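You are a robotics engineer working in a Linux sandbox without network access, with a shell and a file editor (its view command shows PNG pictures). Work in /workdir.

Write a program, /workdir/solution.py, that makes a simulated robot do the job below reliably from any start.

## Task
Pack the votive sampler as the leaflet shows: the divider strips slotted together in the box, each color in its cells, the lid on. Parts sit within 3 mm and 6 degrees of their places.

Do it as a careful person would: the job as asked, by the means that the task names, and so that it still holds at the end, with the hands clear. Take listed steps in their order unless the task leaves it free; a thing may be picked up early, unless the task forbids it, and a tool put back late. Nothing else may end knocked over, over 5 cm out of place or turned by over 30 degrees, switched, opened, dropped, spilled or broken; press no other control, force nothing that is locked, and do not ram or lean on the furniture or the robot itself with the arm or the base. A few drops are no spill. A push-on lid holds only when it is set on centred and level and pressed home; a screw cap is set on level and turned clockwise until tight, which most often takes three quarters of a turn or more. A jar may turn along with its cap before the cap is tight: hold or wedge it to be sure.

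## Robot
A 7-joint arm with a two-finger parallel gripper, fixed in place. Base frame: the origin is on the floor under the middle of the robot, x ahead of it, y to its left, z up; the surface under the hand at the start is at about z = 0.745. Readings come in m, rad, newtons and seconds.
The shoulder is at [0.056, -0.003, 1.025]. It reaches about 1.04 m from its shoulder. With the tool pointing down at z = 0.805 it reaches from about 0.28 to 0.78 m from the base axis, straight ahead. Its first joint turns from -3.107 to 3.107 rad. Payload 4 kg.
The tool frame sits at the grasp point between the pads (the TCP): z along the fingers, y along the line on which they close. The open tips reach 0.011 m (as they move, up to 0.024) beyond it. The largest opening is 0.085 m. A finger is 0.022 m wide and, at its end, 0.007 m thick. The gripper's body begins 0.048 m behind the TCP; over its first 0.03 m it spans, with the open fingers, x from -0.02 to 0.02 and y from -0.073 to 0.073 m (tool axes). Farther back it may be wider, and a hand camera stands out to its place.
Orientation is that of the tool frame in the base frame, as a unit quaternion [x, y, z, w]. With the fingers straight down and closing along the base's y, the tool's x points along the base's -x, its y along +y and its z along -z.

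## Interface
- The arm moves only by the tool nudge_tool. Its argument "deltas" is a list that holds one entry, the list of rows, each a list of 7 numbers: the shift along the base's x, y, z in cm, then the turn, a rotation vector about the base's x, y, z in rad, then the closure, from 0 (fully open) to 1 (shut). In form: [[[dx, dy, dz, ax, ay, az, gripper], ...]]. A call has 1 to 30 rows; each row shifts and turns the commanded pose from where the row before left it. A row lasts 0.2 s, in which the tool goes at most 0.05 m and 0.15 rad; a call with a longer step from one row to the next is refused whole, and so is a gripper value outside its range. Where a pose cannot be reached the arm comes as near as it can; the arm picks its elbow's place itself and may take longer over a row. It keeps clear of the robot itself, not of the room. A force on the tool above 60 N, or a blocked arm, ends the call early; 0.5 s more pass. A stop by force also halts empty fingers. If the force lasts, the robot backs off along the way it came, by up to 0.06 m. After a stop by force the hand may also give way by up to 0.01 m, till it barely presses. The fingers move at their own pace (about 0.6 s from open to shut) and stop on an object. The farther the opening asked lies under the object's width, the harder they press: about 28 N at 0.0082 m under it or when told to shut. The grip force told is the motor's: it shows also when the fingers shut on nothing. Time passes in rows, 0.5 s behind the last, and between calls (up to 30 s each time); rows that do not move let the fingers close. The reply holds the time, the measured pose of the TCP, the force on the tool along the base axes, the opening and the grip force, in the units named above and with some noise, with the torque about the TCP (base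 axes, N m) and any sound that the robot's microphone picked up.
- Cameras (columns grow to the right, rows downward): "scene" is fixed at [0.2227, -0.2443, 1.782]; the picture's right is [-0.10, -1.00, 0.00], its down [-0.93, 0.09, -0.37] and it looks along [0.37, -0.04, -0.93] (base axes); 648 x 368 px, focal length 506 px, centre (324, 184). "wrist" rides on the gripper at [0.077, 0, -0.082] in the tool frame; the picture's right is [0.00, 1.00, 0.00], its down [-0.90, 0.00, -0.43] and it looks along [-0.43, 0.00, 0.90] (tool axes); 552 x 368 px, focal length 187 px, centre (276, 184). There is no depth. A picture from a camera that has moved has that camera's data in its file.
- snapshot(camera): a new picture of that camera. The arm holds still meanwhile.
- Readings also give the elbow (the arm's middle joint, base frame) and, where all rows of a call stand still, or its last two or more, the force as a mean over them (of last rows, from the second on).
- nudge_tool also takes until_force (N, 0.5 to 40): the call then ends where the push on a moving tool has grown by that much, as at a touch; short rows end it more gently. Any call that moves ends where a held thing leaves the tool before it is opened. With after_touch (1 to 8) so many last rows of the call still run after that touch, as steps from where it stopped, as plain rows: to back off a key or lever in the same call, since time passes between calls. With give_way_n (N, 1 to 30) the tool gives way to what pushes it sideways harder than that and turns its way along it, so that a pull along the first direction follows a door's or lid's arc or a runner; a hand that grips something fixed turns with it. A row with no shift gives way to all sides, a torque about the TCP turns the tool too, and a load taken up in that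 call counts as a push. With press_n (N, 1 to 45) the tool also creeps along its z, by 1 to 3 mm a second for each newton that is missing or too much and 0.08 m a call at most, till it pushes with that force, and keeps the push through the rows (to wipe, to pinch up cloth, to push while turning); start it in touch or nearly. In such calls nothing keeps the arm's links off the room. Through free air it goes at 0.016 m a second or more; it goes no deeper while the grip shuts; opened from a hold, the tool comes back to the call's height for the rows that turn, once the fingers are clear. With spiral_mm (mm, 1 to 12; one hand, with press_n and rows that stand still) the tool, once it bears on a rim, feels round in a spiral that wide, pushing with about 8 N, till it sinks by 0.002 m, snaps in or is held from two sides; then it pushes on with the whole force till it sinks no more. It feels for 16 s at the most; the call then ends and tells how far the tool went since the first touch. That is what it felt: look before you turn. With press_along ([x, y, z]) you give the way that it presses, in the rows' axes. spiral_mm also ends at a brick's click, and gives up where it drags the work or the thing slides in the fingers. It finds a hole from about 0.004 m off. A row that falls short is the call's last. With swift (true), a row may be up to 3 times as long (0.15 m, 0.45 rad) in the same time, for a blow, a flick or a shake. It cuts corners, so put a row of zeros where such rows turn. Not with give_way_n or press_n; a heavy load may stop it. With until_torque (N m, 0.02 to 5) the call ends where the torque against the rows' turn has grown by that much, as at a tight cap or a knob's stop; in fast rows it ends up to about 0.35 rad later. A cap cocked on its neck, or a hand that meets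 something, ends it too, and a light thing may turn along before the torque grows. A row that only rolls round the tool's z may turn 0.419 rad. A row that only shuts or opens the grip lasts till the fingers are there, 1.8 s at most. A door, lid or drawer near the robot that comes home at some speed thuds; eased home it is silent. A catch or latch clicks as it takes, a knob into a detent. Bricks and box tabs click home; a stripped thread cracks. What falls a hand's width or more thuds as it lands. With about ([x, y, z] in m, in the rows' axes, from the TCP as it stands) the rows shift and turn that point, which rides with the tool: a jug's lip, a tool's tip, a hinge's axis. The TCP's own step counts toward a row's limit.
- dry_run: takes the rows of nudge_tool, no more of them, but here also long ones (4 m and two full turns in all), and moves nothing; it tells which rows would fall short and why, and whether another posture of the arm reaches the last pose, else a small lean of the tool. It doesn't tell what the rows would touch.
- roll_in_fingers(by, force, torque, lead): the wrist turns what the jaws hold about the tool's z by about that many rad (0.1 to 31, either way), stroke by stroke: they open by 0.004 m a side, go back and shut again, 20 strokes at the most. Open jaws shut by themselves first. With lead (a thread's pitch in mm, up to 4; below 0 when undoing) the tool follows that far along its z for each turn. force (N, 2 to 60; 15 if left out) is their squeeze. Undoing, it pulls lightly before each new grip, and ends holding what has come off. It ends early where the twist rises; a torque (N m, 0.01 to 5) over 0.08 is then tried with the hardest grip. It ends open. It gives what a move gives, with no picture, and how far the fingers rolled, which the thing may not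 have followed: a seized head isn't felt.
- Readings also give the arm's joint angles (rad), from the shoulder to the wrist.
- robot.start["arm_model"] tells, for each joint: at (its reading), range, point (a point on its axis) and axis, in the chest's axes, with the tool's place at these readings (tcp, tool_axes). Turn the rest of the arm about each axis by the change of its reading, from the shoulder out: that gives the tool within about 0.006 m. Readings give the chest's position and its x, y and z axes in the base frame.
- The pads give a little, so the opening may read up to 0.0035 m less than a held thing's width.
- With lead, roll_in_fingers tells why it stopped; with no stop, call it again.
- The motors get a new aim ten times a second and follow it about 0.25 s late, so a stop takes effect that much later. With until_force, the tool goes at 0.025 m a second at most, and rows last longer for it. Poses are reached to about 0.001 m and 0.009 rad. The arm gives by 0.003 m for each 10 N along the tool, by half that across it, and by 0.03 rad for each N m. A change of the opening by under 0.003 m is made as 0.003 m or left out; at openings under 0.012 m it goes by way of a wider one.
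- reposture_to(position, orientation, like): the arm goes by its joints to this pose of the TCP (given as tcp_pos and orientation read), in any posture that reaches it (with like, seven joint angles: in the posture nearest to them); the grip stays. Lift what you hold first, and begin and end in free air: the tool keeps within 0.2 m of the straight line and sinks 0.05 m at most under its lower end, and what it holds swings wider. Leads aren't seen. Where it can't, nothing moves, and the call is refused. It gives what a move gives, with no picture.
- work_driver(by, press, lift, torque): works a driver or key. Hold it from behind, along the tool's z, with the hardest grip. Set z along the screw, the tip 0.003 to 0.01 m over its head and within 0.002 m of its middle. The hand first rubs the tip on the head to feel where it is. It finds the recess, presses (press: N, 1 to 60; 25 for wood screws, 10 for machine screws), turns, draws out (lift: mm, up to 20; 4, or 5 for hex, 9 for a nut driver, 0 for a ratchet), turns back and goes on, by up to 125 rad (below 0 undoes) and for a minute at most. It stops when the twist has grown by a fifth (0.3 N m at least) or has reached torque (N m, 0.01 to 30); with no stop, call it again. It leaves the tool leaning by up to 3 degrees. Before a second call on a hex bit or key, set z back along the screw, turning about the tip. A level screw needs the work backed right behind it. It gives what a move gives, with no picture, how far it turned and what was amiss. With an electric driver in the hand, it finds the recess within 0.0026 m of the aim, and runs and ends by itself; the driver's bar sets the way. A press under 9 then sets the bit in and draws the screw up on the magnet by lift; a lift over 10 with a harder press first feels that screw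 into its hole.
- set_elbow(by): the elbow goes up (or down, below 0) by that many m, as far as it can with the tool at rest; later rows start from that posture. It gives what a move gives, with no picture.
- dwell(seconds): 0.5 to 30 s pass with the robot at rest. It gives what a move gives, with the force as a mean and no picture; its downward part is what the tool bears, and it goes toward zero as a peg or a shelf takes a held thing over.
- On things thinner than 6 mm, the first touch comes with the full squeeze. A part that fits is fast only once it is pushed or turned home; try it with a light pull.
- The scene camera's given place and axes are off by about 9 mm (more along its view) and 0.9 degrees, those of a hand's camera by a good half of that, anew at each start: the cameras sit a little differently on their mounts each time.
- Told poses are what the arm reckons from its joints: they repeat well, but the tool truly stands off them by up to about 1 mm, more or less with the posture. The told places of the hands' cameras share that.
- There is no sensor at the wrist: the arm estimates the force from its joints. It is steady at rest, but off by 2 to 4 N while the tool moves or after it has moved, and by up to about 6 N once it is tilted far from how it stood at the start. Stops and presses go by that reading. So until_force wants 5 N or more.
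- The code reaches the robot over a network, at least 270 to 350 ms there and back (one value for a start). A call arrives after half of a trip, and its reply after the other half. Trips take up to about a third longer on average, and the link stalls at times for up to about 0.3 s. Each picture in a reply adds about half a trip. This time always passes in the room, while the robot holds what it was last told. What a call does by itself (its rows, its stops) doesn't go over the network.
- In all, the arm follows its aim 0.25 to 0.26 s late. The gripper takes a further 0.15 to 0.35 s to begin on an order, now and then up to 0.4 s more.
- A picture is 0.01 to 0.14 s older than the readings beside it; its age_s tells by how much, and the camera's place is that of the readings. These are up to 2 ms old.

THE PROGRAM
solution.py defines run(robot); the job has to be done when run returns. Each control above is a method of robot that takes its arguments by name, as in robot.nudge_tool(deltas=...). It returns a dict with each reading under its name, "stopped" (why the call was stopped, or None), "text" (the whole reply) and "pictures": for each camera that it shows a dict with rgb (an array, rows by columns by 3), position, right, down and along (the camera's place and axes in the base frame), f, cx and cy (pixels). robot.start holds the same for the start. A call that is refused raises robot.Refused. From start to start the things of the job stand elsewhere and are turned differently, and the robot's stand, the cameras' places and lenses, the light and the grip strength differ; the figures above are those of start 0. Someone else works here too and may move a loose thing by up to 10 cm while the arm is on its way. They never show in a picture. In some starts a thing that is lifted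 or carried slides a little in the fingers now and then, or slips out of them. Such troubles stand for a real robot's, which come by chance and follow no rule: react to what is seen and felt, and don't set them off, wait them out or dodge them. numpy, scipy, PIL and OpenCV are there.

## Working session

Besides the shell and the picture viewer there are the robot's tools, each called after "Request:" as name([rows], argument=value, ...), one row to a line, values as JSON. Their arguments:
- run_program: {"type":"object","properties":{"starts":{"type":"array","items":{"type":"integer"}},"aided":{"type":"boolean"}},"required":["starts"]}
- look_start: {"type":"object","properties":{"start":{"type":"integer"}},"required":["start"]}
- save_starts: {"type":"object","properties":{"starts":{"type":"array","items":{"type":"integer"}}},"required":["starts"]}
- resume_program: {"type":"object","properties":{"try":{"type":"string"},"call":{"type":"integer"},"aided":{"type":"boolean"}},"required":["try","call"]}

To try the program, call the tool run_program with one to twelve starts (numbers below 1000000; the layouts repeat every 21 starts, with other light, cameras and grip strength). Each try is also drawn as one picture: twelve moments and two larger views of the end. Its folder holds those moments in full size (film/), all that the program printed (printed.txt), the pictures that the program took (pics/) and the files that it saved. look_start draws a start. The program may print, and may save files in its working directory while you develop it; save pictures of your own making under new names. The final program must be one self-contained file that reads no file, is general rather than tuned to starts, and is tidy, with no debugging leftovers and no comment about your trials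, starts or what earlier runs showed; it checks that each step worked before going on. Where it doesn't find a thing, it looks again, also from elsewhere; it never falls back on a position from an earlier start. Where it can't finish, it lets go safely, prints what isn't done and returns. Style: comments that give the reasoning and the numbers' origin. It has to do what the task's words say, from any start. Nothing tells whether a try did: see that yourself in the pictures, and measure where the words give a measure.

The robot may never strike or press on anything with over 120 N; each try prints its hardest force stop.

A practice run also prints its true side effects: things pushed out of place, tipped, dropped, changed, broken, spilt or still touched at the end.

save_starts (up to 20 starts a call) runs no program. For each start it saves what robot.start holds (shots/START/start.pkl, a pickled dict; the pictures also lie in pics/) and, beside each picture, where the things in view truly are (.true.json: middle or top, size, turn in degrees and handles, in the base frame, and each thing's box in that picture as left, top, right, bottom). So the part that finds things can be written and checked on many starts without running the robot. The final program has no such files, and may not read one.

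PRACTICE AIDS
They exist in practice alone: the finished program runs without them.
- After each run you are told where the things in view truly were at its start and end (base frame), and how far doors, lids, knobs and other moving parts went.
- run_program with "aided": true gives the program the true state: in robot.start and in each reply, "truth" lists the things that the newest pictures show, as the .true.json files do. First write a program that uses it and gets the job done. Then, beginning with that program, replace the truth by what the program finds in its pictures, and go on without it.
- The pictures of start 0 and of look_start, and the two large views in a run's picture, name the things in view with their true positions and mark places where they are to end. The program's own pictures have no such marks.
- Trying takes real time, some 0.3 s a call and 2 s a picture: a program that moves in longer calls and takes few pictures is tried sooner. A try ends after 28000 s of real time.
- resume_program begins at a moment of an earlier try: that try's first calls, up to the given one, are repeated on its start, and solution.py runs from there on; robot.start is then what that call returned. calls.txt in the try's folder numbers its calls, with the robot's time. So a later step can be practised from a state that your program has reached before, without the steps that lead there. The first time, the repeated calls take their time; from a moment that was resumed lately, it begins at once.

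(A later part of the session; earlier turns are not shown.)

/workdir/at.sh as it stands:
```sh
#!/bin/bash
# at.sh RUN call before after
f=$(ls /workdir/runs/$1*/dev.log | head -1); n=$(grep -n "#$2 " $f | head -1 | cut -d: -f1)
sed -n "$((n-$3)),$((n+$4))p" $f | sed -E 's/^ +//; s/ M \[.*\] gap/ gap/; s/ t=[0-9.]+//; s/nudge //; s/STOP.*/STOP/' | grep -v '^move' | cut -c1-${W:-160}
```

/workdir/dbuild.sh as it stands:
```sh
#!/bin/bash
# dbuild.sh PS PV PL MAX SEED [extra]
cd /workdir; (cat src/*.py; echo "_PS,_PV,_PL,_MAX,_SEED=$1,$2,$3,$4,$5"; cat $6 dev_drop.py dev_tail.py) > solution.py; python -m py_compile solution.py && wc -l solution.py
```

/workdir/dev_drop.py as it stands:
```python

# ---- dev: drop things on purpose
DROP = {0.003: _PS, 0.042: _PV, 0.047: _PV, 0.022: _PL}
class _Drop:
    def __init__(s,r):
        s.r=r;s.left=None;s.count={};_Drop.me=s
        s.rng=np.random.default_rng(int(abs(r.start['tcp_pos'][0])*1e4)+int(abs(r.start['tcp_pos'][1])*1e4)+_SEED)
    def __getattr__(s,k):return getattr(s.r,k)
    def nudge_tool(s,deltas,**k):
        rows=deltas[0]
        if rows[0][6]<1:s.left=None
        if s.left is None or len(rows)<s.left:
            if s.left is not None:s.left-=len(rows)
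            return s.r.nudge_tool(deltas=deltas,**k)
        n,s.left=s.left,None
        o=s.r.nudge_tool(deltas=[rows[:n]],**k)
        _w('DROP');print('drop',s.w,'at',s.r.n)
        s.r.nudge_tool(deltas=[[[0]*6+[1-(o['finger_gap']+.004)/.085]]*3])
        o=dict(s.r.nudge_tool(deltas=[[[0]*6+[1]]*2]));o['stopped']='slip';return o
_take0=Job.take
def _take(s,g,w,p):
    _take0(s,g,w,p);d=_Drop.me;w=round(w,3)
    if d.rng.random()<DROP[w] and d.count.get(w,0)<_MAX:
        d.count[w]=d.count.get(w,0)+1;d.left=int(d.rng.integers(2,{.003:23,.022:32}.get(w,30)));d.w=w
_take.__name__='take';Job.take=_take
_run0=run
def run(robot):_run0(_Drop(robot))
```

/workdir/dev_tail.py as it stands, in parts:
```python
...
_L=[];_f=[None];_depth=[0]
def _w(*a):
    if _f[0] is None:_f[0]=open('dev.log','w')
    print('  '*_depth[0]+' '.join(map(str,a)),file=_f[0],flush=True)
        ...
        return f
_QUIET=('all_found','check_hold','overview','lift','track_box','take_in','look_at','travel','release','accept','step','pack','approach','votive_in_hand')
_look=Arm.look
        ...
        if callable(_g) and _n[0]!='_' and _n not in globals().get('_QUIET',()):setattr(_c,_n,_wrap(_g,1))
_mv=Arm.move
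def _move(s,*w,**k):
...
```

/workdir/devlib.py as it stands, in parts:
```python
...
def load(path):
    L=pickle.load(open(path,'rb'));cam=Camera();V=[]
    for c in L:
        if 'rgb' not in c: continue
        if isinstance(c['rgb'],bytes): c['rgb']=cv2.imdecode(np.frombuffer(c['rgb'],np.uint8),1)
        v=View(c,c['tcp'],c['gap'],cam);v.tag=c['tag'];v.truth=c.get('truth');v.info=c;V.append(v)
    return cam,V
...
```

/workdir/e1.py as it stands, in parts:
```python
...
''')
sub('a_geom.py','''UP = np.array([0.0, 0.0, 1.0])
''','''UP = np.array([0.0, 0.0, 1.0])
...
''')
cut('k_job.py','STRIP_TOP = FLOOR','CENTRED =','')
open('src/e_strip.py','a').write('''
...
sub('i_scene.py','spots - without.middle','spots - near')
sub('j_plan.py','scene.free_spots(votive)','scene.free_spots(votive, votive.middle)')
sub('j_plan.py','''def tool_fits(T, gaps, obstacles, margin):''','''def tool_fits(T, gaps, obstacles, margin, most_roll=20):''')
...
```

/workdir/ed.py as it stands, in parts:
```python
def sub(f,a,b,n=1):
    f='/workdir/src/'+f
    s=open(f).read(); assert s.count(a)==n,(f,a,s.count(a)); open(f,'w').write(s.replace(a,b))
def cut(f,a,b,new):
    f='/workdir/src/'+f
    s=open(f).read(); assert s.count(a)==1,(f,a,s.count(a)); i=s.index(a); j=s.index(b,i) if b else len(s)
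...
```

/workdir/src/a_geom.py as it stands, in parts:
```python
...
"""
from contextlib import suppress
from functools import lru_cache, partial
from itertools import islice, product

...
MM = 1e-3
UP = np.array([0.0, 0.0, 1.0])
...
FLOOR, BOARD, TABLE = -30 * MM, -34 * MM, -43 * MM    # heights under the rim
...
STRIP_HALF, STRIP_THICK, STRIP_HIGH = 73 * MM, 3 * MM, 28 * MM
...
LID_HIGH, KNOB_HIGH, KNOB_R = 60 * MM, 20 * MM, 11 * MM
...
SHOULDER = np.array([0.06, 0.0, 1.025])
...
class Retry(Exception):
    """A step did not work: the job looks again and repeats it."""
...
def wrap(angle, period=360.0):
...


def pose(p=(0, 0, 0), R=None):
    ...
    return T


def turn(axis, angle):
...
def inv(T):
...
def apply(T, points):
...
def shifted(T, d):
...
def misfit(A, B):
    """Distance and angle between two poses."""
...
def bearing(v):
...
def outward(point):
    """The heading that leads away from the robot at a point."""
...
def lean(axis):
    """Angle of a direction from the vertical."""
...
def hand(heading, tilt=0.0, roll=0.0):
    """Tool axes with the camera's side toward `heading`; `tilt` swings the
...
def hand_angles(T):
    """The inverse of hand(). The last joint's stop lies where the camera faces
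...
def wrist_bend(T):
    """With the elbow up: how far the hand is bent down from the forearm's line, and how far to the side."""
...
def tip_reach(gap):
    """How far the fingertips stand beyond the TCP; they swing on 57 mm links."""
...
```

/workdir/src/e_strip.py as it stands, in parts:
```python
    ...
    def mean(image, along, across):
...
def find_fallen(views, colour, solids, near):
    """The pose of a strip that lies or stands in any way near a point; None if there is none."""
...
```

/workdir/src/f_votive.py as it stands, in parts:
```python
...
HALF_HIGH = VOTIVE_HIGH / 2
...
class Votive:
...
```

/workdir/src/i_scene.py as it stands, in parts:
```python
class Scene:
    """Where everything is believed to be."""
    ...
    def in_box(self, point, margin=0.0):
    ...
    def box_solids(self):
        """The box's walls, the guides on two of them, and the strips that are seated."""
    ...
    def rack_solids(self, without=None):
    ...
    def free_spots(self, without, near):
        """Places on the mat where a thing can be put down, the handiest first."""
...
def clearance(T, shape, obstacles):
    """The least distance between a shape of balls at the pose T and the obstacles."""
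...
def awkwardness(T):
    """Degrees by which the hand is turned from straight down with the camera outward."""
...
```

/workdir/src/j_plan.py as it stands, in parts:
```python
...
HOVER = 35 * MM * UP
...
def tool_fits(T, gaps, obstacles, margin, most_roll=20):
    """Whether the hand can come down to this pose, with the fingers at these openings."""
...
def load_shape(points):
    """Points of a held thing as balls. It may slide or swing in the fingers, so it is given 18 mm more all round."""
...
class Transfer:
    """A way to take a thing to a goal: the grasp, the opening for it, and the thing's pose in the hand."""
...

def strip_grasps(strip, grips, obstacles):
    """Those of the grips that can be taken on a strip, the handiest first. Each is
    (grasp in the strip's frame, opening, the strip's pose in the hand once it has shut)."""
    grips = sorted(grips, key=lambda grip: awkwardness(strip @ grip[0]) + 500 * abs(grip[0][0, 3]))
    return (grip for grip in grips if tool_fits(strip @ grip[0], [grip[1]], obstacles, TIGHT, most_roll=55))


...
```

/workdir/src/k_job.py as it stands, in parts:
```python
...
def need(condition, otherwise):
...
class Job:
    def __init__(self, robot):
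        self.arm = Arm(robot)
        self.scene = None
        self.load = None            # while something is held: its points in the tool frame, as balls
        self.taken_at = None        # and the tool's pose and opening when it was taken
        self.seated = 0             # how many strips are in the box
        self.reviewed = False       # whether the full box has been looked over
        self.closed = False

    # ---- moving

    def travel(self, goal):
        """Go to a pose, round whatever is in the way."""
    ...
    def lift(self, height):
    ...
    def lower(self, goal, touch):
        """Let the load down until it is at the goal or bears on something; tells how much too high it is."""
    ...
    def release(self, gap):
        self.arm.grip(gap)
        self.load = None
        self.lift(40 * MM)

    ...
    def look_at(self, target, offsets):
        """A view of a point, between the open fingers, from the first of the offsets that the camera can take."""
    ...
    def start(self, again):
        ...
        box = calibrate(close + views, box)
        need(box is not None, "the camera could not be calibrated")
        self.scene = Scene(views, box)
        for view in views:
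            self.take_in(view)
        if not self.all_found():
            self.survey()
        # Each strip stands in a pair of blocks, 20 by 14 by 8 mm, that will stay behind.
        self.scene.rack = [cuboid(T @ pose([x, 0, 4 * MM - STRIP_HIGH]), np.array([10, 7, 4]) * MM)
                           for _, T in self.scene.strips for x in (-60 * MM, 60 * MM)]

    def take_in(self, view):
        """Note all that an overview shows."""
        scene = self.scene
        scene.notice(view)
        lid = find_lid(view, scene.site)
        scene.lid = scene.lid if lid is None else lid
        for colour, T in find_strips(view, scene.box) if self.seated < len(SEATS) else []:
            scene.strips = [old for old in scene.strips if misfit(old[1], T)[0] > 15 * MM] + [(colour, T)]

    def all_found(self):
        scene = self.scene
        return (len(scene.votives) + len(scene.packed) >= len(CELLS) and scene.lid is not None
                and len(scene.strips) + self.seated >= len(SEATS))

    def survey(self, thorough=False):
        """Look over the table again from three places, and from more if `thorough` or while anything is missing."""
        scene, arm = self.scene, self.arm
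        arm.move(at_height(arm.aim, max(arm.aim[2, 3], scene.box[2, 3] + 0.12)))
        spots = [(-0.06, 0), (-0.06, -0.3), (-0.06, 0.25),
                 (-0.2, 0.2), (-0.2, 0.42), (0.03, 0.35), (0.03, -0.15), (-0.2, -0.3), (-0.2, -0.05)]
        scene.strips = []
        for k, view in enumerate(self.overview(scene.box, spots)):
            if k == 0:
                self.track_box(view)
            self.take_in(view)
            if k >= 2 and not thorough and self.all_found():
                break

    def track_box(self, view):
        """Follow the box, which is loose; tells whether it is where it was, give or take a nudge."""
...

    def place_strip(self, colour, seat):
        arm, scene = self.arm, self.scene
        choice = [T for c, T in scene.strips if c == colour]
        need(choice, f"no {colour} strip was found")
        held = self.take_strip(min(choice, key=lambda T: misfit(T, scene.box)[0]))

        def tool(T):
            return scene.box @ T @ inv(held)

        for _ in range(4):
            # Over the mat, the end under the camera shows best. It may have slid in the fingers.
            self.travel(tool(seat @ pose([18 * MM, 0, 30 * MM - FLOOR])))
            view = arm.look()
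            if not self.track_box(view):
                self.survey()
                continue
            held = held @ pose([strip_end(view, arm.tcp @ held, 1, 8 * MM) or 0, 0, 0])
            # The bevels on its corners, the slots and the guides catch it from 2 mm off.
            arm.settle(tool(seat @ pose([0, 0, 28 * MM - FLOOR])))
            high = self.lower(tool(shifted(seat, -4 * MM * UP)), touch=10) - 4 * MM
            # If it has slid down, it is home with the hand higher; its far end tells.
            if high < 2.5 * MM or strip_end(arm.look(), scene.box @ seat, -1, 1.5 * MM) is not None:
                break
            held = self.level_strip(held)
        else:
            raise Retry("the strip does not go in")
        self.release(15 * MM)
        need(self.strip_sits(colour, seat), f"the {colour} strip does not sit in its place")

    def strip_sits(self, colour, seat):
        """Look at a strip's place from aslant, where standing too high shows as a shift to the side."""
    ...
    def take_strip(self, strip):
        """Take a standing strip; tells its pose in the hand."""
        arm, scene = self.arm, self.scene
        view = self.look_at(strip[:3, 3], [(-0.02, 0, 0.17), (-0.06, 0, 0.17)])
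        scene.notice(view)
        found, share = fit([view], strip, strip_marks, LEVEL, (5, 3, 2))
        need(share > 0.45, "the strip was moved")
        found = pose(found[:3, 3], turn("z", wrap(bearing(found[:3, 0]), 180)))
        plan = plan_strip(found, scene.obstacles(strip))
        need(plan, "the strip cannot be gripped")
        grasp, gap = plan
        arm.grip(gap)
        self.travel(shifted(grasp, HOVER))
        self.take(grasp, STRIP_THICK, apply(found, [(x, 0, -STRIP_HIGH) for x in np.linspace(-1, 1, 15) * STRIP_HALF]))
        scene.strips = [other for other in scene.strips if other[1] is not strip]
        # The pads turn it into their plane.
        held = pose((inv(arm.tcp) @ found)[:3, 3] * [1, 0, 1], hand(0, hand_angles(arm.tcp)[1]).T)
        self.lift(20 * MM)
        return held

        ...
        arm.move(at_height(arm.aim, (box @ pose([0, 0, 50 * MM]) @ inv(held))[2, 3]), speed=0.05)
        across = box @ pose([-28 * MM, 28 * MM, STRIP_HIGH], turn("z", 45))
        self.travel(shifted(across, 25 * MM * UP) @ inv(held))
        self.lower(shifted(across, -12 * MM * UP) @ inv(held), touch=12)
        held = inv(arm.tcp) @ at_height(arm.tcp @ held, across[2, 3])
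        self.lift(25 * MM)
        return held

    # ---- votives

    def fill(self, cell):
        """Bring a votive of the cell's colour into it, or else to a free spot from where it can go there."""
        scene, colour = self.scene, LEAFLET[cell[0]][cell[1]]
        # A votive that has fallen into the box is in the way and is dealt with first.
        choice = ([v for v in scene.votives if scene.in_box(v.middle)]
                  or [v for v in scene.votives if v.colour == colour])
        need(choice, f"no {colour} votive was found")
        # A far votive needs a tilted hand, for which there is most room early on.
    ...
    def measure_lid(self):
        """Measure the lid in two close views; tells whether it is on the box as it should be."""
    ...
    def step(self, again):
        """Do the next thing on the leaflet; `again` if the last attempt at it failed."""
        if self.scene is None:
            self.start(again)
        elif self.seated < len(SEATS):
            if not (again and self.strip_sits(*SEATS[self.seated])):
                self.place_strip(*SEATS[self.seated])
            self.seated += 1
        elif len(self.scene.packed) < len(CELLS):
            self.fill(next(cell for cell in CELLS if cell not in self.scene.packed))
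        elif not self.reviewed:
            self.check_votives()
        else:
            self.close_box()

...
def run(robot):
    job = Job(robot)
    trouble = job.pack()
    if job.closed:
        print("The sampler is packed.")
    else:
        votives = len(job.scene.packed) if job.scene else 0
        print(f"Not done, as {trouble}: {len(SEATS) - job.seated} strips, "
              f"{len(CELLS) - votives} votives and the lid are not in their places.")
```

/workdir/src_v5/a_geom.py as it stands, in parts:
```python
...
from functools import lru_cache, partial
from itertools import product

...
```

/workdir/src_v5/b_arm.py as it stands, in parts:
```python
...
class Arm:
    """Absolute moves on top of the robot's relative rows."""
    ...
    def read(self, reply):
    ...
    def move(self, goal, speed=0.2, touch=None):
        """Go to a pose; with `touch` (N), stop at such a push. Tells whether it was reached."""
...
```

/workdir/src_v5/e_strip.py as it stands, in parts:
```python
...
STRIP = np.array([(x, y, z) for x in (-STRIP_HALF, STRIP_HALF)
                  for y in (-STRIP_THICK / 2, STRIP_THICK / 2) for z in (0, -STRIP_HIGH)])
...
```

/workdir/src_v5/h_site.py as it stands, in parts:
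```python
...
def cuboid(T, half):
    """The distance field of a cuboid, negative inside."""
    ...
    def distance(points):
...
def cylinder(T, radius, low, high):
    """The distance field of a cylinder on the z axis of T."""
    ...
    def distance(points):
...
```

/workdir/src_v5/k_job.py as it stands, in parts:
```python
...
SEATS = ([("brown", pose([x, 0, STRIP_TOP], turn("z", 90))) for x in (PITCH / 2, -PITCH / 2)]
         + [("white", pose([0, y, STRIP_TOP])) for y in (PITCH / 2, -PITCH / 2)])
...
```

```bash
cd /workdir && cat > e2.py <<'E'
from ed import *
cut('j_plan.py','def strip_grasps(','', '''# A grip on a fallen strip: the tool's pose in the strip's frame, the fingers' openings from
# first to last, and the strip's pose in the hand once they have shut.
Grip = namedtuple("Grip", "grasp gaps held")


def face_grips():
    """If the strip leans or lies, the hand may stay more upright than it: the finger that
    has gone under its upper edge then swings it up about the lower one as the grip shuts."""
    for x, way, tilt, swing in product(range(-56, 57, 14), (0, 180), (0, 15, -15), (0, 20, -20, 40, -40)):
        grasp = pose([x * MM, 0, 0], hand(way, tilt)) @ pose([0, 0, (17 - abs(tilt) / 3) * MM - tip_reach(0)])
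        hinge = pose([0, -2 * MM * np.sign(swing), -STRIP_HIGH], turn("x", swing)) @ pose(STRIP_HIGH * UP)
        gap = round(15 * MM + 2 * STRIP_HIGH * np.sin(np.radians(abs(swing))), 3)
        yield Grip(hinge @ grasp, (gap, gap / 2, STRIP_THICK), inv(grasp))


def edge_grips():
    """On the long edges of a strip that lies flat, with the fingertips level with its underside."""
    for x, way, side, play in product(range(-64, 65, 16), (0, 180), (90, -90), (10 * MM, 5 * MM)):
        frame = pose(STRIP_MIDDLE + [x * MM, 0, 0], turn("x", side) @ hand(way))
        grasp = frame @ pose([0, 0, STRIP_THICK / 2 - tip_reach(STRIP_HIGH)])
        yield Grip(grasp, (STRIP_HIGH + play, STRIP_HIGH), inv(grasp))


def fitting_grips(strip, grips, obstacles, margins=(5 * MM, 1.5 * MM)):
    """The grips for which there is room, the roomy and handy ones near the middle first."""
    grips = sorted(grips, key=lambda grip: awkwardness(strip @ grip.grasp) + 0.5 * abs(grip.grasp[0, 3]) / MM)
    return (grip for margin in margins for grip in grips
            if tool_fits(strip @ grip.grasp, grip.gaps, obstacles, margin, most_roll=55))


def plan_stand(scene, strip):
    """Take a strip by its faces, to stand it on a free stretch of the mat."""
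    obstacles = scene.obstacles(strip)
    goals = [pose(spot + STRIP_HIGH * UP, turn("z", yaw))
             for spot in scene.free_spots(strip, strip[:3, 3]) for yaw in range(0, 360, 45)]
    for grip in fitting_grips(strip, face_grips(), scene.obstacles(strip, hollow=True)):
        for goal in goals:
            if (tool_fits(goal @ inv(grip.held), [15 * MM], obstacles, 2 * MM) and min(map(scene.site.inset, apply(goal, STRIP))) > 15 * MM
                    and clearance(goal, load_shape(STRIP_FACE), obstacles[2:]) > 0):
                return Transfer(strip @ grip.grasp, grip.gaps[0], grip.held, goal)
    return None


def plan_overhang(scene, strip):
    """Take a flat strip by its edges, to lay it on the lid with an end in the air, where a finger can get under it."""
    lid, obstacles = scene.lid, scene.obstacles(strip)
    # Its middle lies 14 to 26 mm inside the lid's outline; it runs across the arm's line, upper edge toward the robot.
    middles = [apply(lid, inset * out + along * s * 12 * MM + STRIP_THICK / 2 * UP)
               for out, along in SIDES for inset in (54 * MM, 66 * MM) for s in range(-5, 6)]
    goals = [pose(middle, turn("ZX", [outward(middle) + way, -way])) @ pose(-STRIP_MIDDLE)
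             for middle in sorted(middles, key=lambda middle: np.linalg.norm(middle - SHOULDER)) for way in (90, -90)]
    scoops = [grip for grip in face_grips() if abs(grip.grasp[0, 3]) > 50 * MM]
    goals = [goal for goal in goals if cylinder(lid, KNOB_R, 0, KNOB_HIGH)(apply(goal, STRIP_FACE)).min() > 10 * MM
             and any(fitting_grips(goal, scoops, obstacles, [5 * MM]))]
    # The fingertips may touch the board.
    for grip in fitting_grips(strip, edge_grips(), scene.obstacles(strip, hollow=True)[2:]):
        # Far out, the hand has to lean, and the strip then touches down with its upper edge.
        for slant, goal in product((0, 10, 20), goals):
            release = pose(R=turn("x", slant * np.sign(goal[2, 1]))) @ grip.grasp
            if tool_fits(shifted(goal, 6 * MM * UP) @ release, grip.gaps, obstacles, 0, most_roll=25):
                return Transfer(strip @ grip.grasp, grip.gaps[0], inv(release), goal)
    return None


def plan_drag(scene, strip):
    """Where shut fingers can press on a strip, and the shift that then takes it into the most room; None if nowhere."""
    obstacles = scene.obstacles(strip, hollow=True)[2:]
    above = apply(strip, STRIP_FACE) + 10 * MM * UP

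    def room(shift):
        return np.min([distance(above + shift) for distance in obstacles], axis=0).clip(None, 15 * MM).mean()

    shift = max((20 * MM * turn("z", bearing(strip[:3, 0]) + angle)[:, 0] for angle in range(0, 360, 45)), key=room)
    for x, depth in product((0, 30, -30), (14, 7, 21, 0)):
        press = pose(apply(strip, [x * MM, 0, -depth * MM]) + tip_reach(0) * UP, hand(wrap(bearing(strip[:3, 0]), 180)))
        if all(tool_fits(shifted(press, STRIP_THICK * UP + share * shift), [0.0], obstacles, MM) for share in (0, 0.5, 1)):
            return press, shift
    return None
''')
sub('a_geom.py','from itertools import islice, product','from itertools import product')
sub('a_geom.py','from contextlib import suppress\n','from collections import namedtuple\nfrom contextlib import suppress\n')
f='k_job.py'
sub(f,'''        self.seated = 0             # how many strips are in the box
''','''        self.astray = None          # while a strip neither stands on the mat nor is seated: where it was last
''')
sub(f,'''            self.load = None
            raise Retry("it slipped out of the fingers")

    def take(self, grasp, width, points):
        """Come down on a thing and grip it; `points` outline it in the base frame."""
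        arm = self.arm
        need(arm.move(grasp, speed=0.05, touch=10), "the fingers met something")
''','''            self.unload()
            raise Retry("it slipped out of the fingers")

    def unload(self):
        if self.load is not None and self.astray is not None:
            self.astray = apply(self.arm.tcp, self.load[:, :3]).mean(0)
        self.load = None

    def take(self, grasp, width, points, to_ground=False):
        """Come down on a thing and grip it; `points` outline it in the base frame.
        With `to_ground`, the fingertips feel for what it lies on."""
        arm = self.arm
        free = arm.move(grasp @ pose([0, 0, 2 * MM * to_ground]), speed=0.05, touch=10)
        need(free or to_ground and misfit(arm.tcp, grasp)[0] < 2.5 * MM, "the fingers met something")
''')
sub(f,'''        self.arm.grip(gap)
        self.load = None
''','''        self.arm.grip(gap)
        self.unload()
''')
cut(f,'''        self.scene.rack = [cuboid''','''    def take_in''','''        self.scene.rack = [("brown", T @ pose([x, 0, 4 * MM - STRIP_HIGH]), np.array([10, 7, 4]) * MM)
                           for _, T in self.scene.strips for x in (-60 * MM, 60 * MM)]

''')
sub(f,'''if self.seated < len(SEATS) else []:''','''if self.seeks_strips() else []:''')
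sub(f,'''    def all_found(self):''','''    def seeks_strips(self):
        """Not while one is astray: in a single view, it could pass for a standing one."""
        return self.scene.seated < len(SEATS) and self.astray is None

    def all_found(self):''')
sub(f,'''and len(scene.strips) + self.seated >= len(SEATS))''','''and not (self.seeks_strips() and len(scene.strips) + scene.seated < len(SEATS)))''')
sub(f,'''        scene.strips = []
        for k''','''        if self.seeks_strips():
            scene.strips = []
        for k''')
sub(f,'''        need(choice, f"no {colour} strip was found")
''','''        if not choice:
            # It may have been knocked over in the rack, which stands 0.17 m to the right of the box.
            self.astray = apply(scene.box, [0.03, -0.17, 0])
            raise Retry(f"no {colour} strip was found")
''')
sub(f,'''        scene.strips = [other for other in scene.strips if other[1] is not strip]
        # The pads''','''        scene.strips, self.astray = [other for other in scene.strips if other[1] is not strip], strip[:3, 3]
        # The pads''')
sub(f,'''    # ---- votives
''','''    def recover_strip(self, colour):
        """Find the strip that is astray and stand it on the mat, or else drag it to where it can be gripped."""
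        scene = self.scene
        near = np.array([*self.astray[:2], scene.box[2, 3]])
        views = [self.look_at(near, [(x * wide, y * wide, 0.17) for wide in (0.08, 0.06, 0.04, 0.02)])
                 for x, y in ((-1, -1), (1, -1), (1, 1), (-1, 1))]
        self.track_box(views[-1])
        scene.strips = [other for other in scene.strips if other[0] != "astray"]
        strip = find_fallen(views, colour, scene.box_solids() + scene.rack_solids(), near)
        need(strip is not None, f"a {colour} strip has fallen and is not found")
        if lean(strip[:3, 2]) > 4 or strip[2, 3] > scene.box[2, 3] + 5 * MM or scene.in_box(strip[:3, 3]):
            scene.strips.append(("astray", strip))
            if not plan_stand(scene, strip):
                self.measure_lid()
                overhang = plan_overhang(scene, strip)
                if not overhang:
                    return self.drag_strip(strip)
                strip = self.move_strip(overhang, STRIP_HIGH)
            strip = self.move_strip(plan_stand(scene, strip), STRIP_THICK)
            scene.strips.pop()
        scene.strips.append((colour, strip))
        self.astray = None

    def move_strip(self, transfer, width):
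        """Take the strip that is astray, by its faces or its edges, to the transfer's goal."""
        arm, scene = self.arm, self.scene
        need(transfer, "the fallen strip cannot be gripped")
        arm.grip(transfer.gap)
        self.travel(transfer.grasp @ pose(-HOVER))
        self.take(transfer.grasp, width, apply(transfer.grasp @ transfer.held, STRIP_FACE), to_ground=width == STRIP_HIGH)
        scene.strips.pop()
        tool = transfer.goal @ inv(transfer.held) @ inv(transfer.grasp) @ arm.tcp
        self.lift(30 * MM)
        self.travel(shifted(tool, HOVER))
        need(self.lower(shifted(tool, -10 * MM * UP), touch=7) < 20 * MM, "the strip met something on its way down")
        self.release(width + 10 * MM)
        scene.strips.append(("astray", transfer.goal))
        return transfer.goal

    def drag_strip(self, strip):
        """Press the fingertips on a strip and draw it along: they hold better than what it lies on."""
        arm, plan = self.arm, plan_drag(self.scene, strip)
        need(plan, "the fallen strip cannot be reached")
        press, shift = plan
        arm.grip(0)
        self.travel(shifted(press, HOVER))
        self.lower(shifted(press, -5 * MM * UP), touch=7)
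        arm.move(shifted(arm.aim, shift), speed=0.03, touch=15)
        self.lift(40 * MM)
        self.astray = apply(strip, STRIP_MIDDLE) + shift

    # ---- votives
''')
cut(f,'''        elif self.seated < len(SEATS):''','''        elif len(self.scene.packed)''','''        elif self.scene.seated < len(SEATS):
            self.next_strip(again)
''')
sub(f,'''    def place_strip(self, colour, seat):''','''    def next_strip(self, again):
        colour, seat = SEATS[self.scene.seated]
        # One that slips over its seat mostly falls into it.
        if not (again and self.strip_sits(colour, seat)):
            if self.astray is not None:
                return self.recover_strip(colour)
            self.place_strip(colour, seat)
        self.scene.seated += 1
        self.astray = None

    def place_strip(self, colour, seat):''')
sub(f,'''        votives = len(job.scene.packed) if job.scene else 0
        print(f"Not done, as {trouble}: {len(SEATS) - job.seated} strips, "''','''        strips, votives = (job.scene.seated, len(job.scene.packed)) if job.scene else (0, 0)
        print(f"Not done, as {trouble}: {len(SEATS) - strips} strips, "''')
E
python e2.py; cat > t52.py <<'E'
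from devlib import *
import json
# feasibility of the lid detour over recorded surveys
class FakeSite(Site):
    def __init__(s,box):
        s.board_z,s.table_z=box[2,3]+BOARD,box[2,3]+TABLE
        s.half=np.array([.14,.42]);s.frame=box@pose([.045,0,BOARD]);back=.14
        leaflet=s.frame@pose([back+13*MM,0,TABLE-BOARD],turn('y',30))
        s.fixed=[cuboid(s.frame@pose([0,0,-.5+TABLE-BOARD]),[2,2,.5]),cuboid(s.frame@pose([0,0,-.1]),[*s.half,.1]),cuboid(leaflet@pose([.1,0,0]),[.1,.22,.32]),cuboid(s.frame@pose([back+.61,0,0]),[.5,2,2]),*(cuboid(s.frame@pose([0,side*(s.half[1]+.64),0]),[2,.5,2]) for side in (1,-1))]
def scene_of(truth):
    b=[t for t in truth if 'sampler box' in t['name']][0]
    box=pose([*b['centre'][:2],.788],turn('z',wrap(b['yaw'],90)))
    sc=Scene.__new__(Scene);sc.site=FakeSite(box);sc.box=box;sc.packed={};sc.seated=0;sc.votives=[];sc.strips=[];sc.lid=None
    for t in truth:
        c=np.array(t['centre'])
        if 'strip' in t['name']: sc.strips.append((t['name'].split()[0],pose(c+[0,0,.014],turn('z',t['yaw']))))
        elif 'votive' in t['name'] and 'sampler' not in t['name'] and 'leaflet' not in t['name']: sc.votives.append(Votive('pink',pose([*c[:2],.754+HALF_HIGH])))
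        elif 'lid' in t['name']: sc.lid=pose([*c[:2],.814],turn('z',t['yaw']))
    sc.rack=[("brown",T@pose([x,0,4*MM-STRIP_HIGH]),np.array([10,7,4])*MM) for _,T in sc.strips for x in(-.06,.06)]
    return sc
if __name__=='__main__':
  seen=set()
  for f in sorted(glob.glob('shots/*/pics/*scene*.true.json')):
    d=json.load(open(f));d=d if isinstance(d,list) else d.get('things',d)
    sc=scene_of(d)
    if sc.lid is None or tuple(sc.lid[:2,3]) in seen:continue
    seen.add(tuple(sc.lid[:2,3]));sc.strips=sc.strips[1:]
    for side in (90,-90):
        strip=sc.box@pose([0,0,FLOOR+1.5*MM],turn('ZX',[70,side]))@pose(-STRIP_MIDDLE)
        t0=time.time();a=plan_stand(sc,strip);t1=time.time();o=plan_overhang(sc,strip);t2=time.time()
        s=plan_stand(sc,o.goal) if o else None;t3=time.time()
        print(f.split('/')[1],len(sc.votives),'r%.2f'%np.hypot(*(sc.lid[:2,3]-[.06,0])),a,'%.1f %.1f %.1f'%(t1-t0,t2-t1,t3-t2),*( [hand_angles(o.grasp).round(),hand_angles(o.goal@inv(o.held)).round(),round(o.held[0,3]*1e3)] if o else ['NO']),*([hand_angles(s.grasp).round(),wrist_bend(s.grasp).round(),round(s.held[0,3]*1e3),s.goal[:2,3].round(2)] if s else ['NO']),flush=True)
E
timeout 550 python t52.py
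```

```text
0 9 r0.78 None 0.0 1.1 0.1 [-110.    0.    0.] [41.  0. -0.] 0 [ 41.   0. -50.] [-22.   4.] -42 [0.58 0.01]
0 9 r0.78 None 0.1 1.1 0.1 [-110.   -0.   -0.] [-139.    0.    0.] 0 [ 41.   0. -50.] [-22.   4.] -42 [0.58 0.01]
1 9 r0.74 None 0.0 1.2 0.1 [70. -0. -0.] [-136.    0.    0.] 0 [-136.    0.   50.] [-26.   4.] -42 [0.58 0.1 ]
1 9 r0.74 None 0.0 1.2 0.1 [70.  0.  0.] [44.  0. -0.] 0 [-136.   -0.   50.] [-26.   4.] -42 [0.58 0.1 ]Traceback (most recent call last):
  File "/workdir/t52.py", line 25, in <module>
    sc=scene_of(d)
  File "/workdir/t52.py", line 11, in scene_of
    b=[t for t in truth if 'sampler box' in t['name']][0]
      ~~~~~~~~~~~~~~~~~~~~~~~~~~~~~~~~~~~~~~~~~~~~~~~~^^^
IndexError: list index out of range
```

```bash
cd /workdir && sed -i "s/^    sc=scene_of(d)/    if not any('sampler box' in t['name'] for t in d):continue\n    sc=scene_of(d)/; s/for side in (90,-90):/for side in (90,):/" t52.py && timeout 550 python t52.py
```

```text
0 9 r0.78 None 0.0 1.4 0.1 [-110.    0.    0.] [41.  0. -0.] 0 [ 41.   0. -50.] [-22.   4.] -42 [0.58 0.01]
1 9 r0.74 None 0.0 1.5 0.1 [70. -0. -0.] [-136.    0.    0.] 0 [-136.    0.   50.] [-26.   4.] -42 [0.58 0.1 ]
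1000 9 r0.82 None 0.0 1.4 0.1 [70. -0. -0.] [-131.    0.   10.] 0 [ 49.   0. -50.] [-14.   5.] -56 [0.6  0.02]
1001 9 r0.72 None 0.0 1.4 0.2 [70. -0. -0.] [-132.   -0.    0.] 0 [ 48.   0. -50.] [-31.   5.] -42 [0.67 0.19]
1002 9 r0.77 None 0.0 1.5 0.1 [70. -0. -0.] [-130.    0.    0.] 0 [ 50.   0. -50.] [-23.   4.] -42 [0.63 0.16]
1003 9 r0.84 None 0.0 2.0 0.1 [70. -0. -0.] [-135.    0.   10.] 0 [-135.    0.   50.] [-14.   4.] -42 [0.6  0.11]
1004 9 r0.78 None 0.0 1.4 0.1 [70. -0. -0.] [-135.    0.    0.] 0 [ 45.   0. -50.] [-23.   4.] -42 [0.55 0.02]
1005 9 r0.78 None 0.0 1.6 0.1 [70. -0. -0.] [-130.    0.    0.] 0 [-130.    0.   50.] [-22.   4.] -42 [0.6  0.15]
1007 9 r0.80 None 0.0 1.5 0.1 [-110.    0.    0.] [ 36.   0. -10.] 0 [-144.    0.   50.] [-18.   4.] -42 [0.58 0.  ]
1011 9 r0.87 None 0.0 2.4 0.1 [-110.    0.    0.] [ 42.   0. -20.] 0 [-138.   -0.   50.] [-10.   3.] -42 [ 0.6  -0.03]
1013 9 r0.69 None 0.0 1.5 0.1 [70. -0. -0.] [-132.    0.   -0.] 0 [ 48.   0. -50.] [-35.   5.] -42 [0.61 0.1 ]
1014 9 r0.72 None 0.0 1.4 0.1 [-110.    0.    0.] [39. -0. -0.] 0 [-141.    0.   50.] [-31.   5.] -42 [0.58 0.09]
1015 9 r0.78 None 0.0 1.4 0.1 [-110.    0.    0.] [41.  0. -0.] 0 [-139.   -0.   50.] [-23.   4.] -42 [0.58 0.  ]
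1018 9 r0.77 None 0.0 1.2 0.1 [70. -0. -0.] [-133.    0.    0.] 0 [ 47.   0. -50.] [-25.   4.] -42 [0.6  0.14]
1019 9 r0.70 None 0.0 1.5 0.1 [70. -0. -0.] [-140.    0.    0.] 0 [-140.    0.   50.] [-32.   5.] -42 [0.58 0.04]
1027 9 r0.82 None 0.0 1.7 0.1 [70. -0. -0.] [-133.    0.   10.] 0 [-133.    0.   50.] [-16.   4.] -42 [0.63 0.11]
1033 9 r0.73 None 0.0 1.3 0.1 [70. -0. -0.] [-136.    0.    0.] 0 [ 44.   0. -50.] [-29.   5.] -42 [0.61 0.17]
1038 9 r0.72 None 0.0 1.3 0.1 [70. -0. -0.] [-133.   -0.    0.] 0 [ 47.   0. -50.] [-31.   5.] -42 [0.55 0.16]
1041 9 r0.82 None 0.0 1.5 0.1 [-110.    0.    0.] [ 44.   0. -10.] 0 [ 44.   0. -50.] [-15.   4.] -42 [ 0.58 -0.05]
1052 9 r0.76 None 0.0 1.5 0.1 [70. -0. -0.] [-128.    0.   -0.] 0 [ 52.   0. -50.] [-23.   4.] -42 [0.69 0.11]
8 9 r0.65 None 0.0 1.4 0.1 [70. -0. -0.] [-124.    0.    0.] 0 [-124.    0.   50.] [-41.   6.] -42 [ 0.58 -0.18]
```

```bash
cd /workdir && python - <<'E'
s=open('dev_drop.py').read()
s=s.replace("0.022: _PL}","0.022: _PL, 0.028: 0}").replace("def _take(s,g,w,p):\n    _take0(s,g,w,p);d=_Drop.me;w=round(w,3)","def _take(s,g,w,p,**k):\n    _take0(s,g,w,p,**k);d=_Drop.me;w=round(w,3)\n    if getattr(s,'_rec',0):return")
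s=s.replace("d.left=int(d.rng.integers(2,{.003:23,.022:32}.get(w,30)))","d.left=int(d.rng.integers({.003:5}.get(w,2),{.003:21,.022:32}.get(w,30)))")
s=s.replace("if d.rng.random()<DROP[w] and d.count.get(w,0)<_MAX:","key=(w,s.scene.seated) if w==.003 else w\n    if d.rng.random()<DROP[w] and d.count.get(key,0)<_MAX:").replace("d.count[w]=d.count.get(w,0)+1","d.count[key]=d.count.get(key,0)+1")
s+='''
_ms=Job.move_strip
def _ms1(s,t,w):
    s._rec=1
    try:return _ms(s,t,w)
    finally:s._rec=0
_ms1.__name__='move_strip';Job.move_strip=_ms1
'''
open('dev_drop.py','w').write(s)
s=open('dev_tail.py').read()
s=s.replace("_mv=Arm.move","""_ff=find_fallen
def find_fallen(views,colour,solids,near):
    o=_ff(views,colour,solids,near);_L[-1]['ff']=dict(colour=colour,solids=solids,near=near,found=o,ids=[v.n for v in views],box=_J[0].scene.box,site=(_J[0].scene.site.frame,_J[0].scene.site.half))
    tr=[t for v in views for t in _L[v.n]['truth'] or [] if colour+' div' in t['name']];c=near if o is None else apply(o,STRIP_MIDDLE)
    t=min(tr,key=lambda t:np.linalg.norm(t['centre']-c)) if tr else None
    m='FF v%d %s '%(views[0].n,colour)+('none' if o is None else 'at %s yaw %.0f lean %.0f'%(np.round(apply(inv(_J[0].scene.box),c)*1e3).astype(int).tolist(),wrap(bearing(o[:3,0]),180),lean(o[:3,2])))
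    if t:m+=' | off %s yaw %.0f tilt %s'%(np.round((c-t['centre'])*1e3).astype(int).tolist(),wrap(t['yaw'],180),t['tilt'])
    _w(m);return o
_J=[];_ji=Job.__init__
def _ji1(s,r):_J.append(s);_ji(s,r)
Job.__init__=_ji1
_mv=Arm.move""").replace("_QUIET=(","_QUIET=('unload','seeks_strips','next_strip',")
open('dev_tail.py','w').write(s)
open('dev_strips.py','w').write('''
def _fill(s,cell):s.closed=True
Job.fill=_fill
''')
E
./dbuild.sh 1 0 0 1 1 dev_strips.py
```

```text
1939 solution.py
```

Request:
run_program(starts=[1001,1004], aided=true)

```text
start 1001: the program ran to its end; ended at 3038 s after 1643 calls; force stops 0; side effects: none; picture: runs/026_start1001/film.png
truly, at the start (base frame, m): brown divider strip middle [0.615, -0.228, 0.768], turned 0.0 degrees; white divider strip middle [0.615, -0.261, 0.768], turned 0.0 degrees; brown divider strip middle [0.615, -0.294, 0.768], turned 0.0 degrees; white divider strip middle [0.615, -0.327, 0.768], turned 0.0 degrees; pink votive middle [0.46, 0.066, 0.77], turned 4.0 degrees; pink votive middle [0.725, -0.058, 0.779], turned 60.0 degrees; pink votive middle [0.607, 0.148, 0.779], turned 120.0 degrees; green votive middle [0.53, 0.147, 0.779], turned 131.0 degrees; green votive middle [0.69, 0.025, 0.779], turned -90.0 degrees; green votive middle [0.818, 0.21, 0.765], turned -82.0 degrees; purple votive middle [0.613, 0.255, 0.779], turned 126.0 degrees; purple votive middle [0.622, 0.043, 0.779], turned -180.0 degrees; purple votive middle [0.69, 0.1, 0.779], turned -90.0 degrees; window lid middle [0.591, -0.485, 0.794], turned 174.0 degrees; sampler box middle [0.58, -0.11, 0.771], turned -90.0 degrees; sampler packing board middle [0.625, -0.11, 0.754], turned -90.0 degrees
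truly, at the end (base frame, m): brown divider strip middle [0.655, 0.055, 0.793], turned -163.0 degrees; white divider strip middle [0.615, -0.261, 0.768], turned 0.0 degrees; brown divider strip middle [0.615, -0.294, 0.768], turned 0.0 degrees; white divider strip middle [0.615, -0.327, 0.768], turned 0.0 degrees; pink votive middle [0.46, 0.066, 0.77], turned 4.0 degrees; pink votive middle [0.725, -0.058, 0.779], turned 59.0 degrees; pink votive middle [0.607, 0.148, 0.779], turned 120.0 degrees; green votive middle [0.53, 0.147, 0.779], turned 131.0 degrees; green votive middle [0.67, 0.006, 0.779], turned -89.0 degrees; green votive middle [0.818, 0.21, 0.765], turned -82.0 degrees; purple votive middle [0.613, 0.255, 0.779], turned 126.0 degrees; purple votive middle [0.618, 0.042, 0.779], turned -177.0 degrees; purple votive middle [0.69, 0.101, 0.779], turned -89.0 degrees; window lid middle [0.593, -0.486, 0.794], turned 175.0 degrees; sampler packing board middle [0.625, -0.11, 0.754], turned -90.0 degrees; sampler box middle [0.58, -0.11, 0.771], turned -90.0 degrees
drop 0.003 at 40
place_strip 42 it slipped out of the fingers
recover_strip 104 the strip met something on its way down
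recover_strip 172 the strip met something on its way down
recover_strip 258 the strip met something on its way down
Not done, as the strip met something on its way down: 4 strips, 9 votives and the lid are not in their places.

start 1004: the program ran to its end; ended at 810 s after 450 calls; force stops 0; side effects: none; picture: runs/026_start1004/film.png
truly, at the start (base frame, m): brown divider strip middle [0.615, -0.278, 0.768], turned 0.0 degrees; white divider strip middle [0.615, -0.311, 0.768], turned 0.0 degrees; brown divider strip middle [0.615, -0.344, 0.768], turned 0.0 degrees; white divider strip middle [0.615, -0.377, 0.768], turned 0.0 degrees; pink votive middle [0.442, 0.088, 0.77], turned 91.0 degrees; pink votive middle [0.665, 0.035, 0.779], turned -95.0 degrees; pink votive middle [0.569, 0.138, 0.779], turned 53.0 degrees; green votive middle [0.648, 0.098, 0.779], turned -79.0 degrees; green votive middle [0.714, -0.145, 0.779], turned 2.0 degrees; green votive middle [0.701, 0.175, 0.779], turned 117.0 degrees; purple votive middle [0.344, 0.051, 0.77], turned 127.0 degrees; purple votive middle [0.615, -0.025, 0.779], turned -90.0 degrees; purple votive middle [0.729, 0.037, 0.779], turned -169.0 degrees; window lid middle [0.606, -0.559, 0.794], turned -101.0 degrees; sampler box middle [0.58, -0.16, 0.771], turned -90.0 degrees; sampler packing board middle [0.625, -0.16, 0.754], turned -90.0 degrees
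truly, at the end (base frame, m): brown divider strip middle [0.606, -0.161, 0.772], turned -90.0 degrees; white divider strip middle [0.615, -0.311, 0.768], turned 0.0 degrees; brown divider strip middle [0.581, -0.518, 0.816], turned -139.0 degrees; white divider strip middle [0.615, -0.377, 0.768], turned 0.0 degrees; pink votive middle [0.665, 0.035, 0.779], turned -95.0 degrees; pink votive middle [0.569, 0.138, 0.779], turned 53.0 degrees; green votive middle [0.648, 0.098, 0.779], turned -79.0 degrees; green votive middle [0.714, -0.145, 0.779], turned 2.0 degrees; green votive middle [0.701, 0.175, 0.779], turned 117.0 degrees; purple votive middle [0.344, 0.051, 0.77], turned 127.0 degrees; purple votive middle [0.615, -0.025, 0.779], turned -90.0 degrees; purple votive middle [0.729, 0.037, 0.779], turned -169.0 degrees; window lid middle [0.606, -0.559, 0.794], turned -101.0 degrees
drop 0.003 at 50
place_strip 52 it slipped out of the fingers
drop 0.003 at 141
place_strip 143 it slipped out of the fingers
recover_strip 209 the strip met something on its way down
recover_strip 270 the grip did not close on it
recover_strip 332 the strip met something on its way down
recover_strip 393 the fallen strip cannot be reached
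recover_strip 447 the fallen strip cannot be reached
Not done, as the fallen strip cannot be reached: 3 strips, 9 votives and the lid are not in their places.
```

```bash
cd /workdir && for r in 026_start1001 026_start1004; do grep -E "FF|> (move_strip|drag|measure_lid)|^ *! (move|drag)|DROP" runs/$r/dev.log | sed -E 's/^ +//' | cut -c1-170 | head -24; echo; done; W=130 ./at.sh 026_start1001 104 40 2 | grep -v "< fit"
```

```text
DROP
FF v15 brown at [18, -16, -11] yaw 62 lean 98 | off [0, 0, 0] yaw 62 tilt 96
> measure_lid 
> move_strip  graspH[597.7 -120.6 797.5|62.1 -12.0 -8.7] gap 38 toH[531.9 -418.7 838.1|48.4 0.0 0.0] 0.028
> move_strip  graspH[550.3 -378.9 840.6|48.4 0.0 -50.0] gap 51 toH[712.3 189.9 787.9|-0.0 0.0 0.0] 0.003
! move_strip Retry('the strip met something on its way down')
FF v31 brown at [-39, -317, 29] yaw 41 lean 90 | off [1, -1, 0] yaw 41 tilt 90
> move_strip  graspH[489.0 -454.3 840.1|41.2 0.3 -50.2] gap 51 toH[670.2 163.5 787.9|90.0 0.0 0.0] 0.003
! move_strip Retry('the strip met something on its way down')
FF v45 brown at [97, -190, -3] yaw 60 lean 89 | off [0, 0, 1] yaw 60 tilt 90
> measure_lid 
> move_strip  graspH[708.9 -245.3 805.7|60.1 -0.0 -1.0] gap 38 toH[489.5 -466.5 838.3|-131.6 0.0 0.0] 0.028
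> move_strip  graspH[550.4 -378.9 840.8|48.4 0.0 -50.0] gap 51 toH[712.7 188.8 787.9|-0.0 0.0 0.0] 0.003
! move_strip Retry('the strip met something on its way down')
FF v61 brown at [80, 168, 5] yaw 9 lean 97 | off [0, 0, 0] yaw 9 tilt 98
> measure_lid 
> drag_strip  T[656.8 71.5 790.4|8.9 29.0 -98.1]
FF v67 brown at [81, 167, 5] yaw 9 lean 97 | off [0, 0, 0] yaw 9 tilt 98
> measure_lid 
> drag_strip  T[657.3 71.4 790.5|9.3 28.8 -98.4]
FF v73 brown at [81, 167, 5] yaw 9 lean 98 | off [1, 0, 0] yaw 9 tilt 98
> measure_lid 
> drag_strip  T[656.6 71.5 790.5|9.4 28.9 -98.6]
FF v79 brown at [81, 167, 5] yaw 10 lean 98 | off [0, 0, 0] yaw 9 tilt 98

DROP
FF v19 brown at [38, -69, 13] yaw 30 lean 1 | off [-1, 0, -1] yaw 30 tilt 0
> move_strip  graspH[617.0 -228.8 821.6|29.7 -0.1 1.1] gap 15 toH[548.8 20.2 788.3|90.0 0.0 0.0] 0.003
DROP
FF v31 brown at [23, -65, 2] yaw 53 lean 88 | off [-2, 0, 0] yaw 53 tilt 90
> measure_lid 
> move_strip  graspH[563.4 -277.4 811.3|52.9 -0.1 -1.5] gap 38 toH[597.1 -441.5 838.2|-134.7 0.0 0.0] 0.028
> move_strip  graspH[572.6 -448.3 840.7|45.3 0.0 -50.0] gap 51 toH[549.6 -23.3 788.3|-90.0 0.0 0.0] 0.003
! move_strip Retry('the strip met something on its way down')
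FF v47 brown at [-19, -333, 29] yaw 39 lean 90 | off [-1, 0, 0] yaw 39 tilt 90
> move_strip  graspH[506.7 -519.5 840.3|39.3 0.4 -50.0] gap 51 toH[549.2 -37.2 788.3|90.0 0.0 0.0] 0.003
! move_strip Retry('the grip did not close on it')
FF v61 brown at [-14, -339, 29] yaw 48 lean 90 | off [-1, 0, 0] yaw 48 tilt 90
> move_strip  graspH[590.5 -449.8 840.8|48.3 0.3 -50.3] gap 51 toH[549.0 74.5 788.3|90.0 0.0 0.0] 0.003
! move_strip Retry('the strip met something on its way down')
FF v75 brown at [6, -356, 29] yaw 41 lean 89 | off [-1, 0, 1] yaw 41 tilt 90
> measure_lid 
> drag_strip  T[570.9 -507.0 816.9|40.9 -0.1 -88.6]
! drag_strip Retry('the fallen strip cannot be reached')
FF v91 brown at [5, -356, 29] yaw 41 lean 89 | off [-1, 1, 0] yaw 41 tilt 90
> measure_lid 
> drag_strip  T[571.0 -506.8 816.6|40.8 -0.1 -89.0]
! drag_strip Retry('the fallen strip cannot be reached')

> take  H[597.7 -120.6 797.5|62.1 -12.0 -8.7] 0.028 [[ 0.5763 -0.1914 0.7927] [ 0.5714 -0.189 0.7919] [ 0.5665 -0.1866 0.791 ] [ 0
#86 4 10 H[597.4 -121.5 795.1|62.2 -12.0 -8.6] F [ 2.  -0.7 -0.7] gap 38.0 0.0 J [-11, 47, -11, 88, 32, 47, 45] 
#87 2  H[598.2 -121.3 795.5|62.2 -12.0 -8.6] F [ 1.6 -0.5 -0.3] gap 28.1 24.8 J [-11, 47, -11, 88, 31, 47, 45] 
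#88 3  H[598.0 -121.1 825.5|62.2 -12.0 -8.6] F [-0.2 -1.3 -3.3] gap 28.1 24.8 J [-12, 44, -12, 87, 30, 50, 47] 
#89 2  H[597.7 -121.8 855.6|62.0 -12.0 -8.6] F [ 0.3  0.1 -2.8] gap 28.1 25.0 J [-13, 42, -13, 85, 29, 54, 49] 
#90 12  H[532.3 -418.6 870.7|48.4 0.1 0.3] F [ 0.7  0.3 -1.6] gap 28.1 25.0 J [-49, 54, -17, 55, 15, 73, 82] 
> lower  H[532.3 -419.0 825.9|48.5 -0.0 0.1] touch=7
#91 5 7 H[532.6 -419.1 838.5|48.4 -0.0 0.3] F [-0.4 -0.2  1.3] gap 28.1 24.8 J [-49, 56, -17, 57, 15, 69, 82] STOP
< lower = 0.01258
#92 2  H[532.9 -419.2 838.4|48.4 -0.0 0.3] F [ 0.  -0.5  0.4] gap 38.0 0.0 J [-49, 56, -17, 57, 15, 69, 82] 
#93 4  H[532.7 -419.1 879.2|48.4 0.1 0.2] F [ 0.5 -1.1 -1.3] gap 38.0 0.1 J [-49, 54, -17, 55, 14, 74, 82] 
< move_strip = T[521.4 -409.4 816.3|48.4 0.0 -90.0]
> move_strip  graspH[550.3 -378.9 840.6|48.4 0.0 -50.0] gap 51 toH[712.3 189.9 787.9|-0.0 0.0 0.0] 0.003
#94 2  H[532.4 -418.9 878.7|48.4 -0.0 0.3] F [ 0.3 -1.  -1.2] gap 50.7 0.0 J [-49, 54, -17, 55, 14, 74, 82] 
#95 7  H[530.1 -361.3 862.8|48.5 -0.1 -50.0] F [-0.7 -1.  -4.8] gap 50.7 0.0 J [-17, 39, 25, 125, 12, -32, 65] 
> take  H[550.3 -378.9 840.6|48.4 0.0 -50.0] 0.003 [[ 0.4942 -0.4789 0.8202] [ 0.4911 -0.4761 0.8237] [ 0.4879 -0.4733 0.8273] [ 0
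#96 4 10 H[550.3 -378.7 840.7|48.6 -0.1 -49.9] F [-0.3  0.1 -3.6] gap 50.7 0.0 J [-19, 44, 24, 120, 12, -32, 64] 
#97 2  H[550.6 -379.0 841.2|48.5 -0.1 -50.0] F [ 0.1 -0.4 -2. ] gap 3.9 21.0 J [-19, 44, 24, 120, 12, -32, 64] 
#98 3  H[550.3 -379.0 870.5|48.6 -0.1 -49.9] F [ 1.2  0.  -5.3] gap 3.1 20.2 J [-19, 39, 24, 119, 14, -27, 63] 
#99 1  H[549.9 -379.1 883.1|48.6 -0.1 -49.9] F [ 1.5 -0.6 -4.2] gap 3.1 20.1 J [-19, 37, 23, 119, 15, -25, 63] 
#100 4  H[550.3 -378.4 883.2|48.4 -0.2 -25.2] F [ 0.9 -0.4 -3.4] gap 3.1 20.2 J [-42, 36, -8, 94, 17, 26, 71] 
#101 26  H[711.7 189.7 882.3|0.2 -0.2 0.0] F [-1.3  0.1 -1.7] gap 3.1 20.2 J [17, 61, 3, 36, -3, 83, -15] 
#102 2  H[713.0 189.3 823.8|0.2 -0.2 0.0] F [-0.1  0.3 -0.2] gap 3.1 20.1 J [17, 63, 3, 41, -3, 76, -15] 
#103 1  H[712.2 189.0 822.8|0.2 -0.2 0.0] F [0.2 0.5 0. ] gap 3.1 20.2 J [17, 63, 3, 41, -3, 76, -15] 
> lower  H[712.4 189.3 778.1|0.2 0.0 -0.0] touch=7
#104 5 7 H[712.1 189.1 805.6|0.2 0.2 -0.2] F [-0.2 -0.5  0.4] gap 3.1 20.2 J [17, 64, 3, 43, -2, 73, -15] STOP
< lower = 0.02754
! move_strip Retry('the strip met something on its way down')
```

```bash
cd /workdir && cat > e3.py <<'E'
from ed import *
cut('j_plan.py','def face_grips():','def edge_grips','''def face_grips():
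    """If the strip leans or lies, the hand may stay more upright than it. The lower pad then takes the strip's
    upper edge along as it shuts, and has to go so far that the other edge comes free of what it lies on."""
    for x, way, tilt, swing in product(range(-56, 57, 14), (0, 180), (0, 15, -15), (0, 20, -20, 40, -40)):
        stroke = (STRIP_HIGH + 4 * MM) * np.tan(np.radians(swing))
        gap = round(2 * abs(stroke) + (12 if swing else 15) * MM, 3)
        tips = pose([x * MM, 0, 0], hand(way, tilt)) @ pose([0, 0, (16 - abs(tilt) / 5) * MM])
        grasp = pose(R=turn("x", swing)) @ pose([0, -stroke, 0]) @ tips @ pose(-tip_reach(gap) * UP)
        yield Grip(grasp, (gap, gap / 2, STRIP_THICK), pose(tip_reach(0) * UP) @ inv(tips))


''')
f='k_job.py'
cut(f,'        if lean(strip[:3, 2]) > 4 or','    def move_strip','''        if lean(strip[:3, 2]) < 4 and strip[2, 3] < scene.box[2, 3] + 5 * MM and not scene.in_box(strip[:3, 3]):
            scene.strips.append((colour, strip))
            self.astray = None
            return
        scene.strips.append(("astray", strip))
        if not plan_stand(scene, strip):
            self.measure_lid()
            overhang = plan_overhang(scene, strip)
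            if not overhang:
                self.drag_strip(strip)
                raise Retry("a fallen strip is hemmed in")
            self.move_strip(overhang, STRIP_HIGH)
            strip = overhang.goal
        self.move_strip(plan_stand(scene, strip), STRIP_THICK)

''')
sub(f,'''        scene.strips.append(("astray", transfer.goal))
        return transfer.goal
''','''        scene.strips.append(("astray", transfer.goal))
''')
sub(f,'''self.lower(shifted(tool, -10 * MM * UP), touch=7) < 20 * MM''','''self.lower(shifted(tool, -12 * MM * UP), touch=7) < 24 * MM''')
E
python e3.py; timeout 550 python t52.py | cut -c1-150 | grep -c NO; ./dbuild.sh 1 0 0 1 1 dev_strips.py
```

```text
0
1941 solution.py
```

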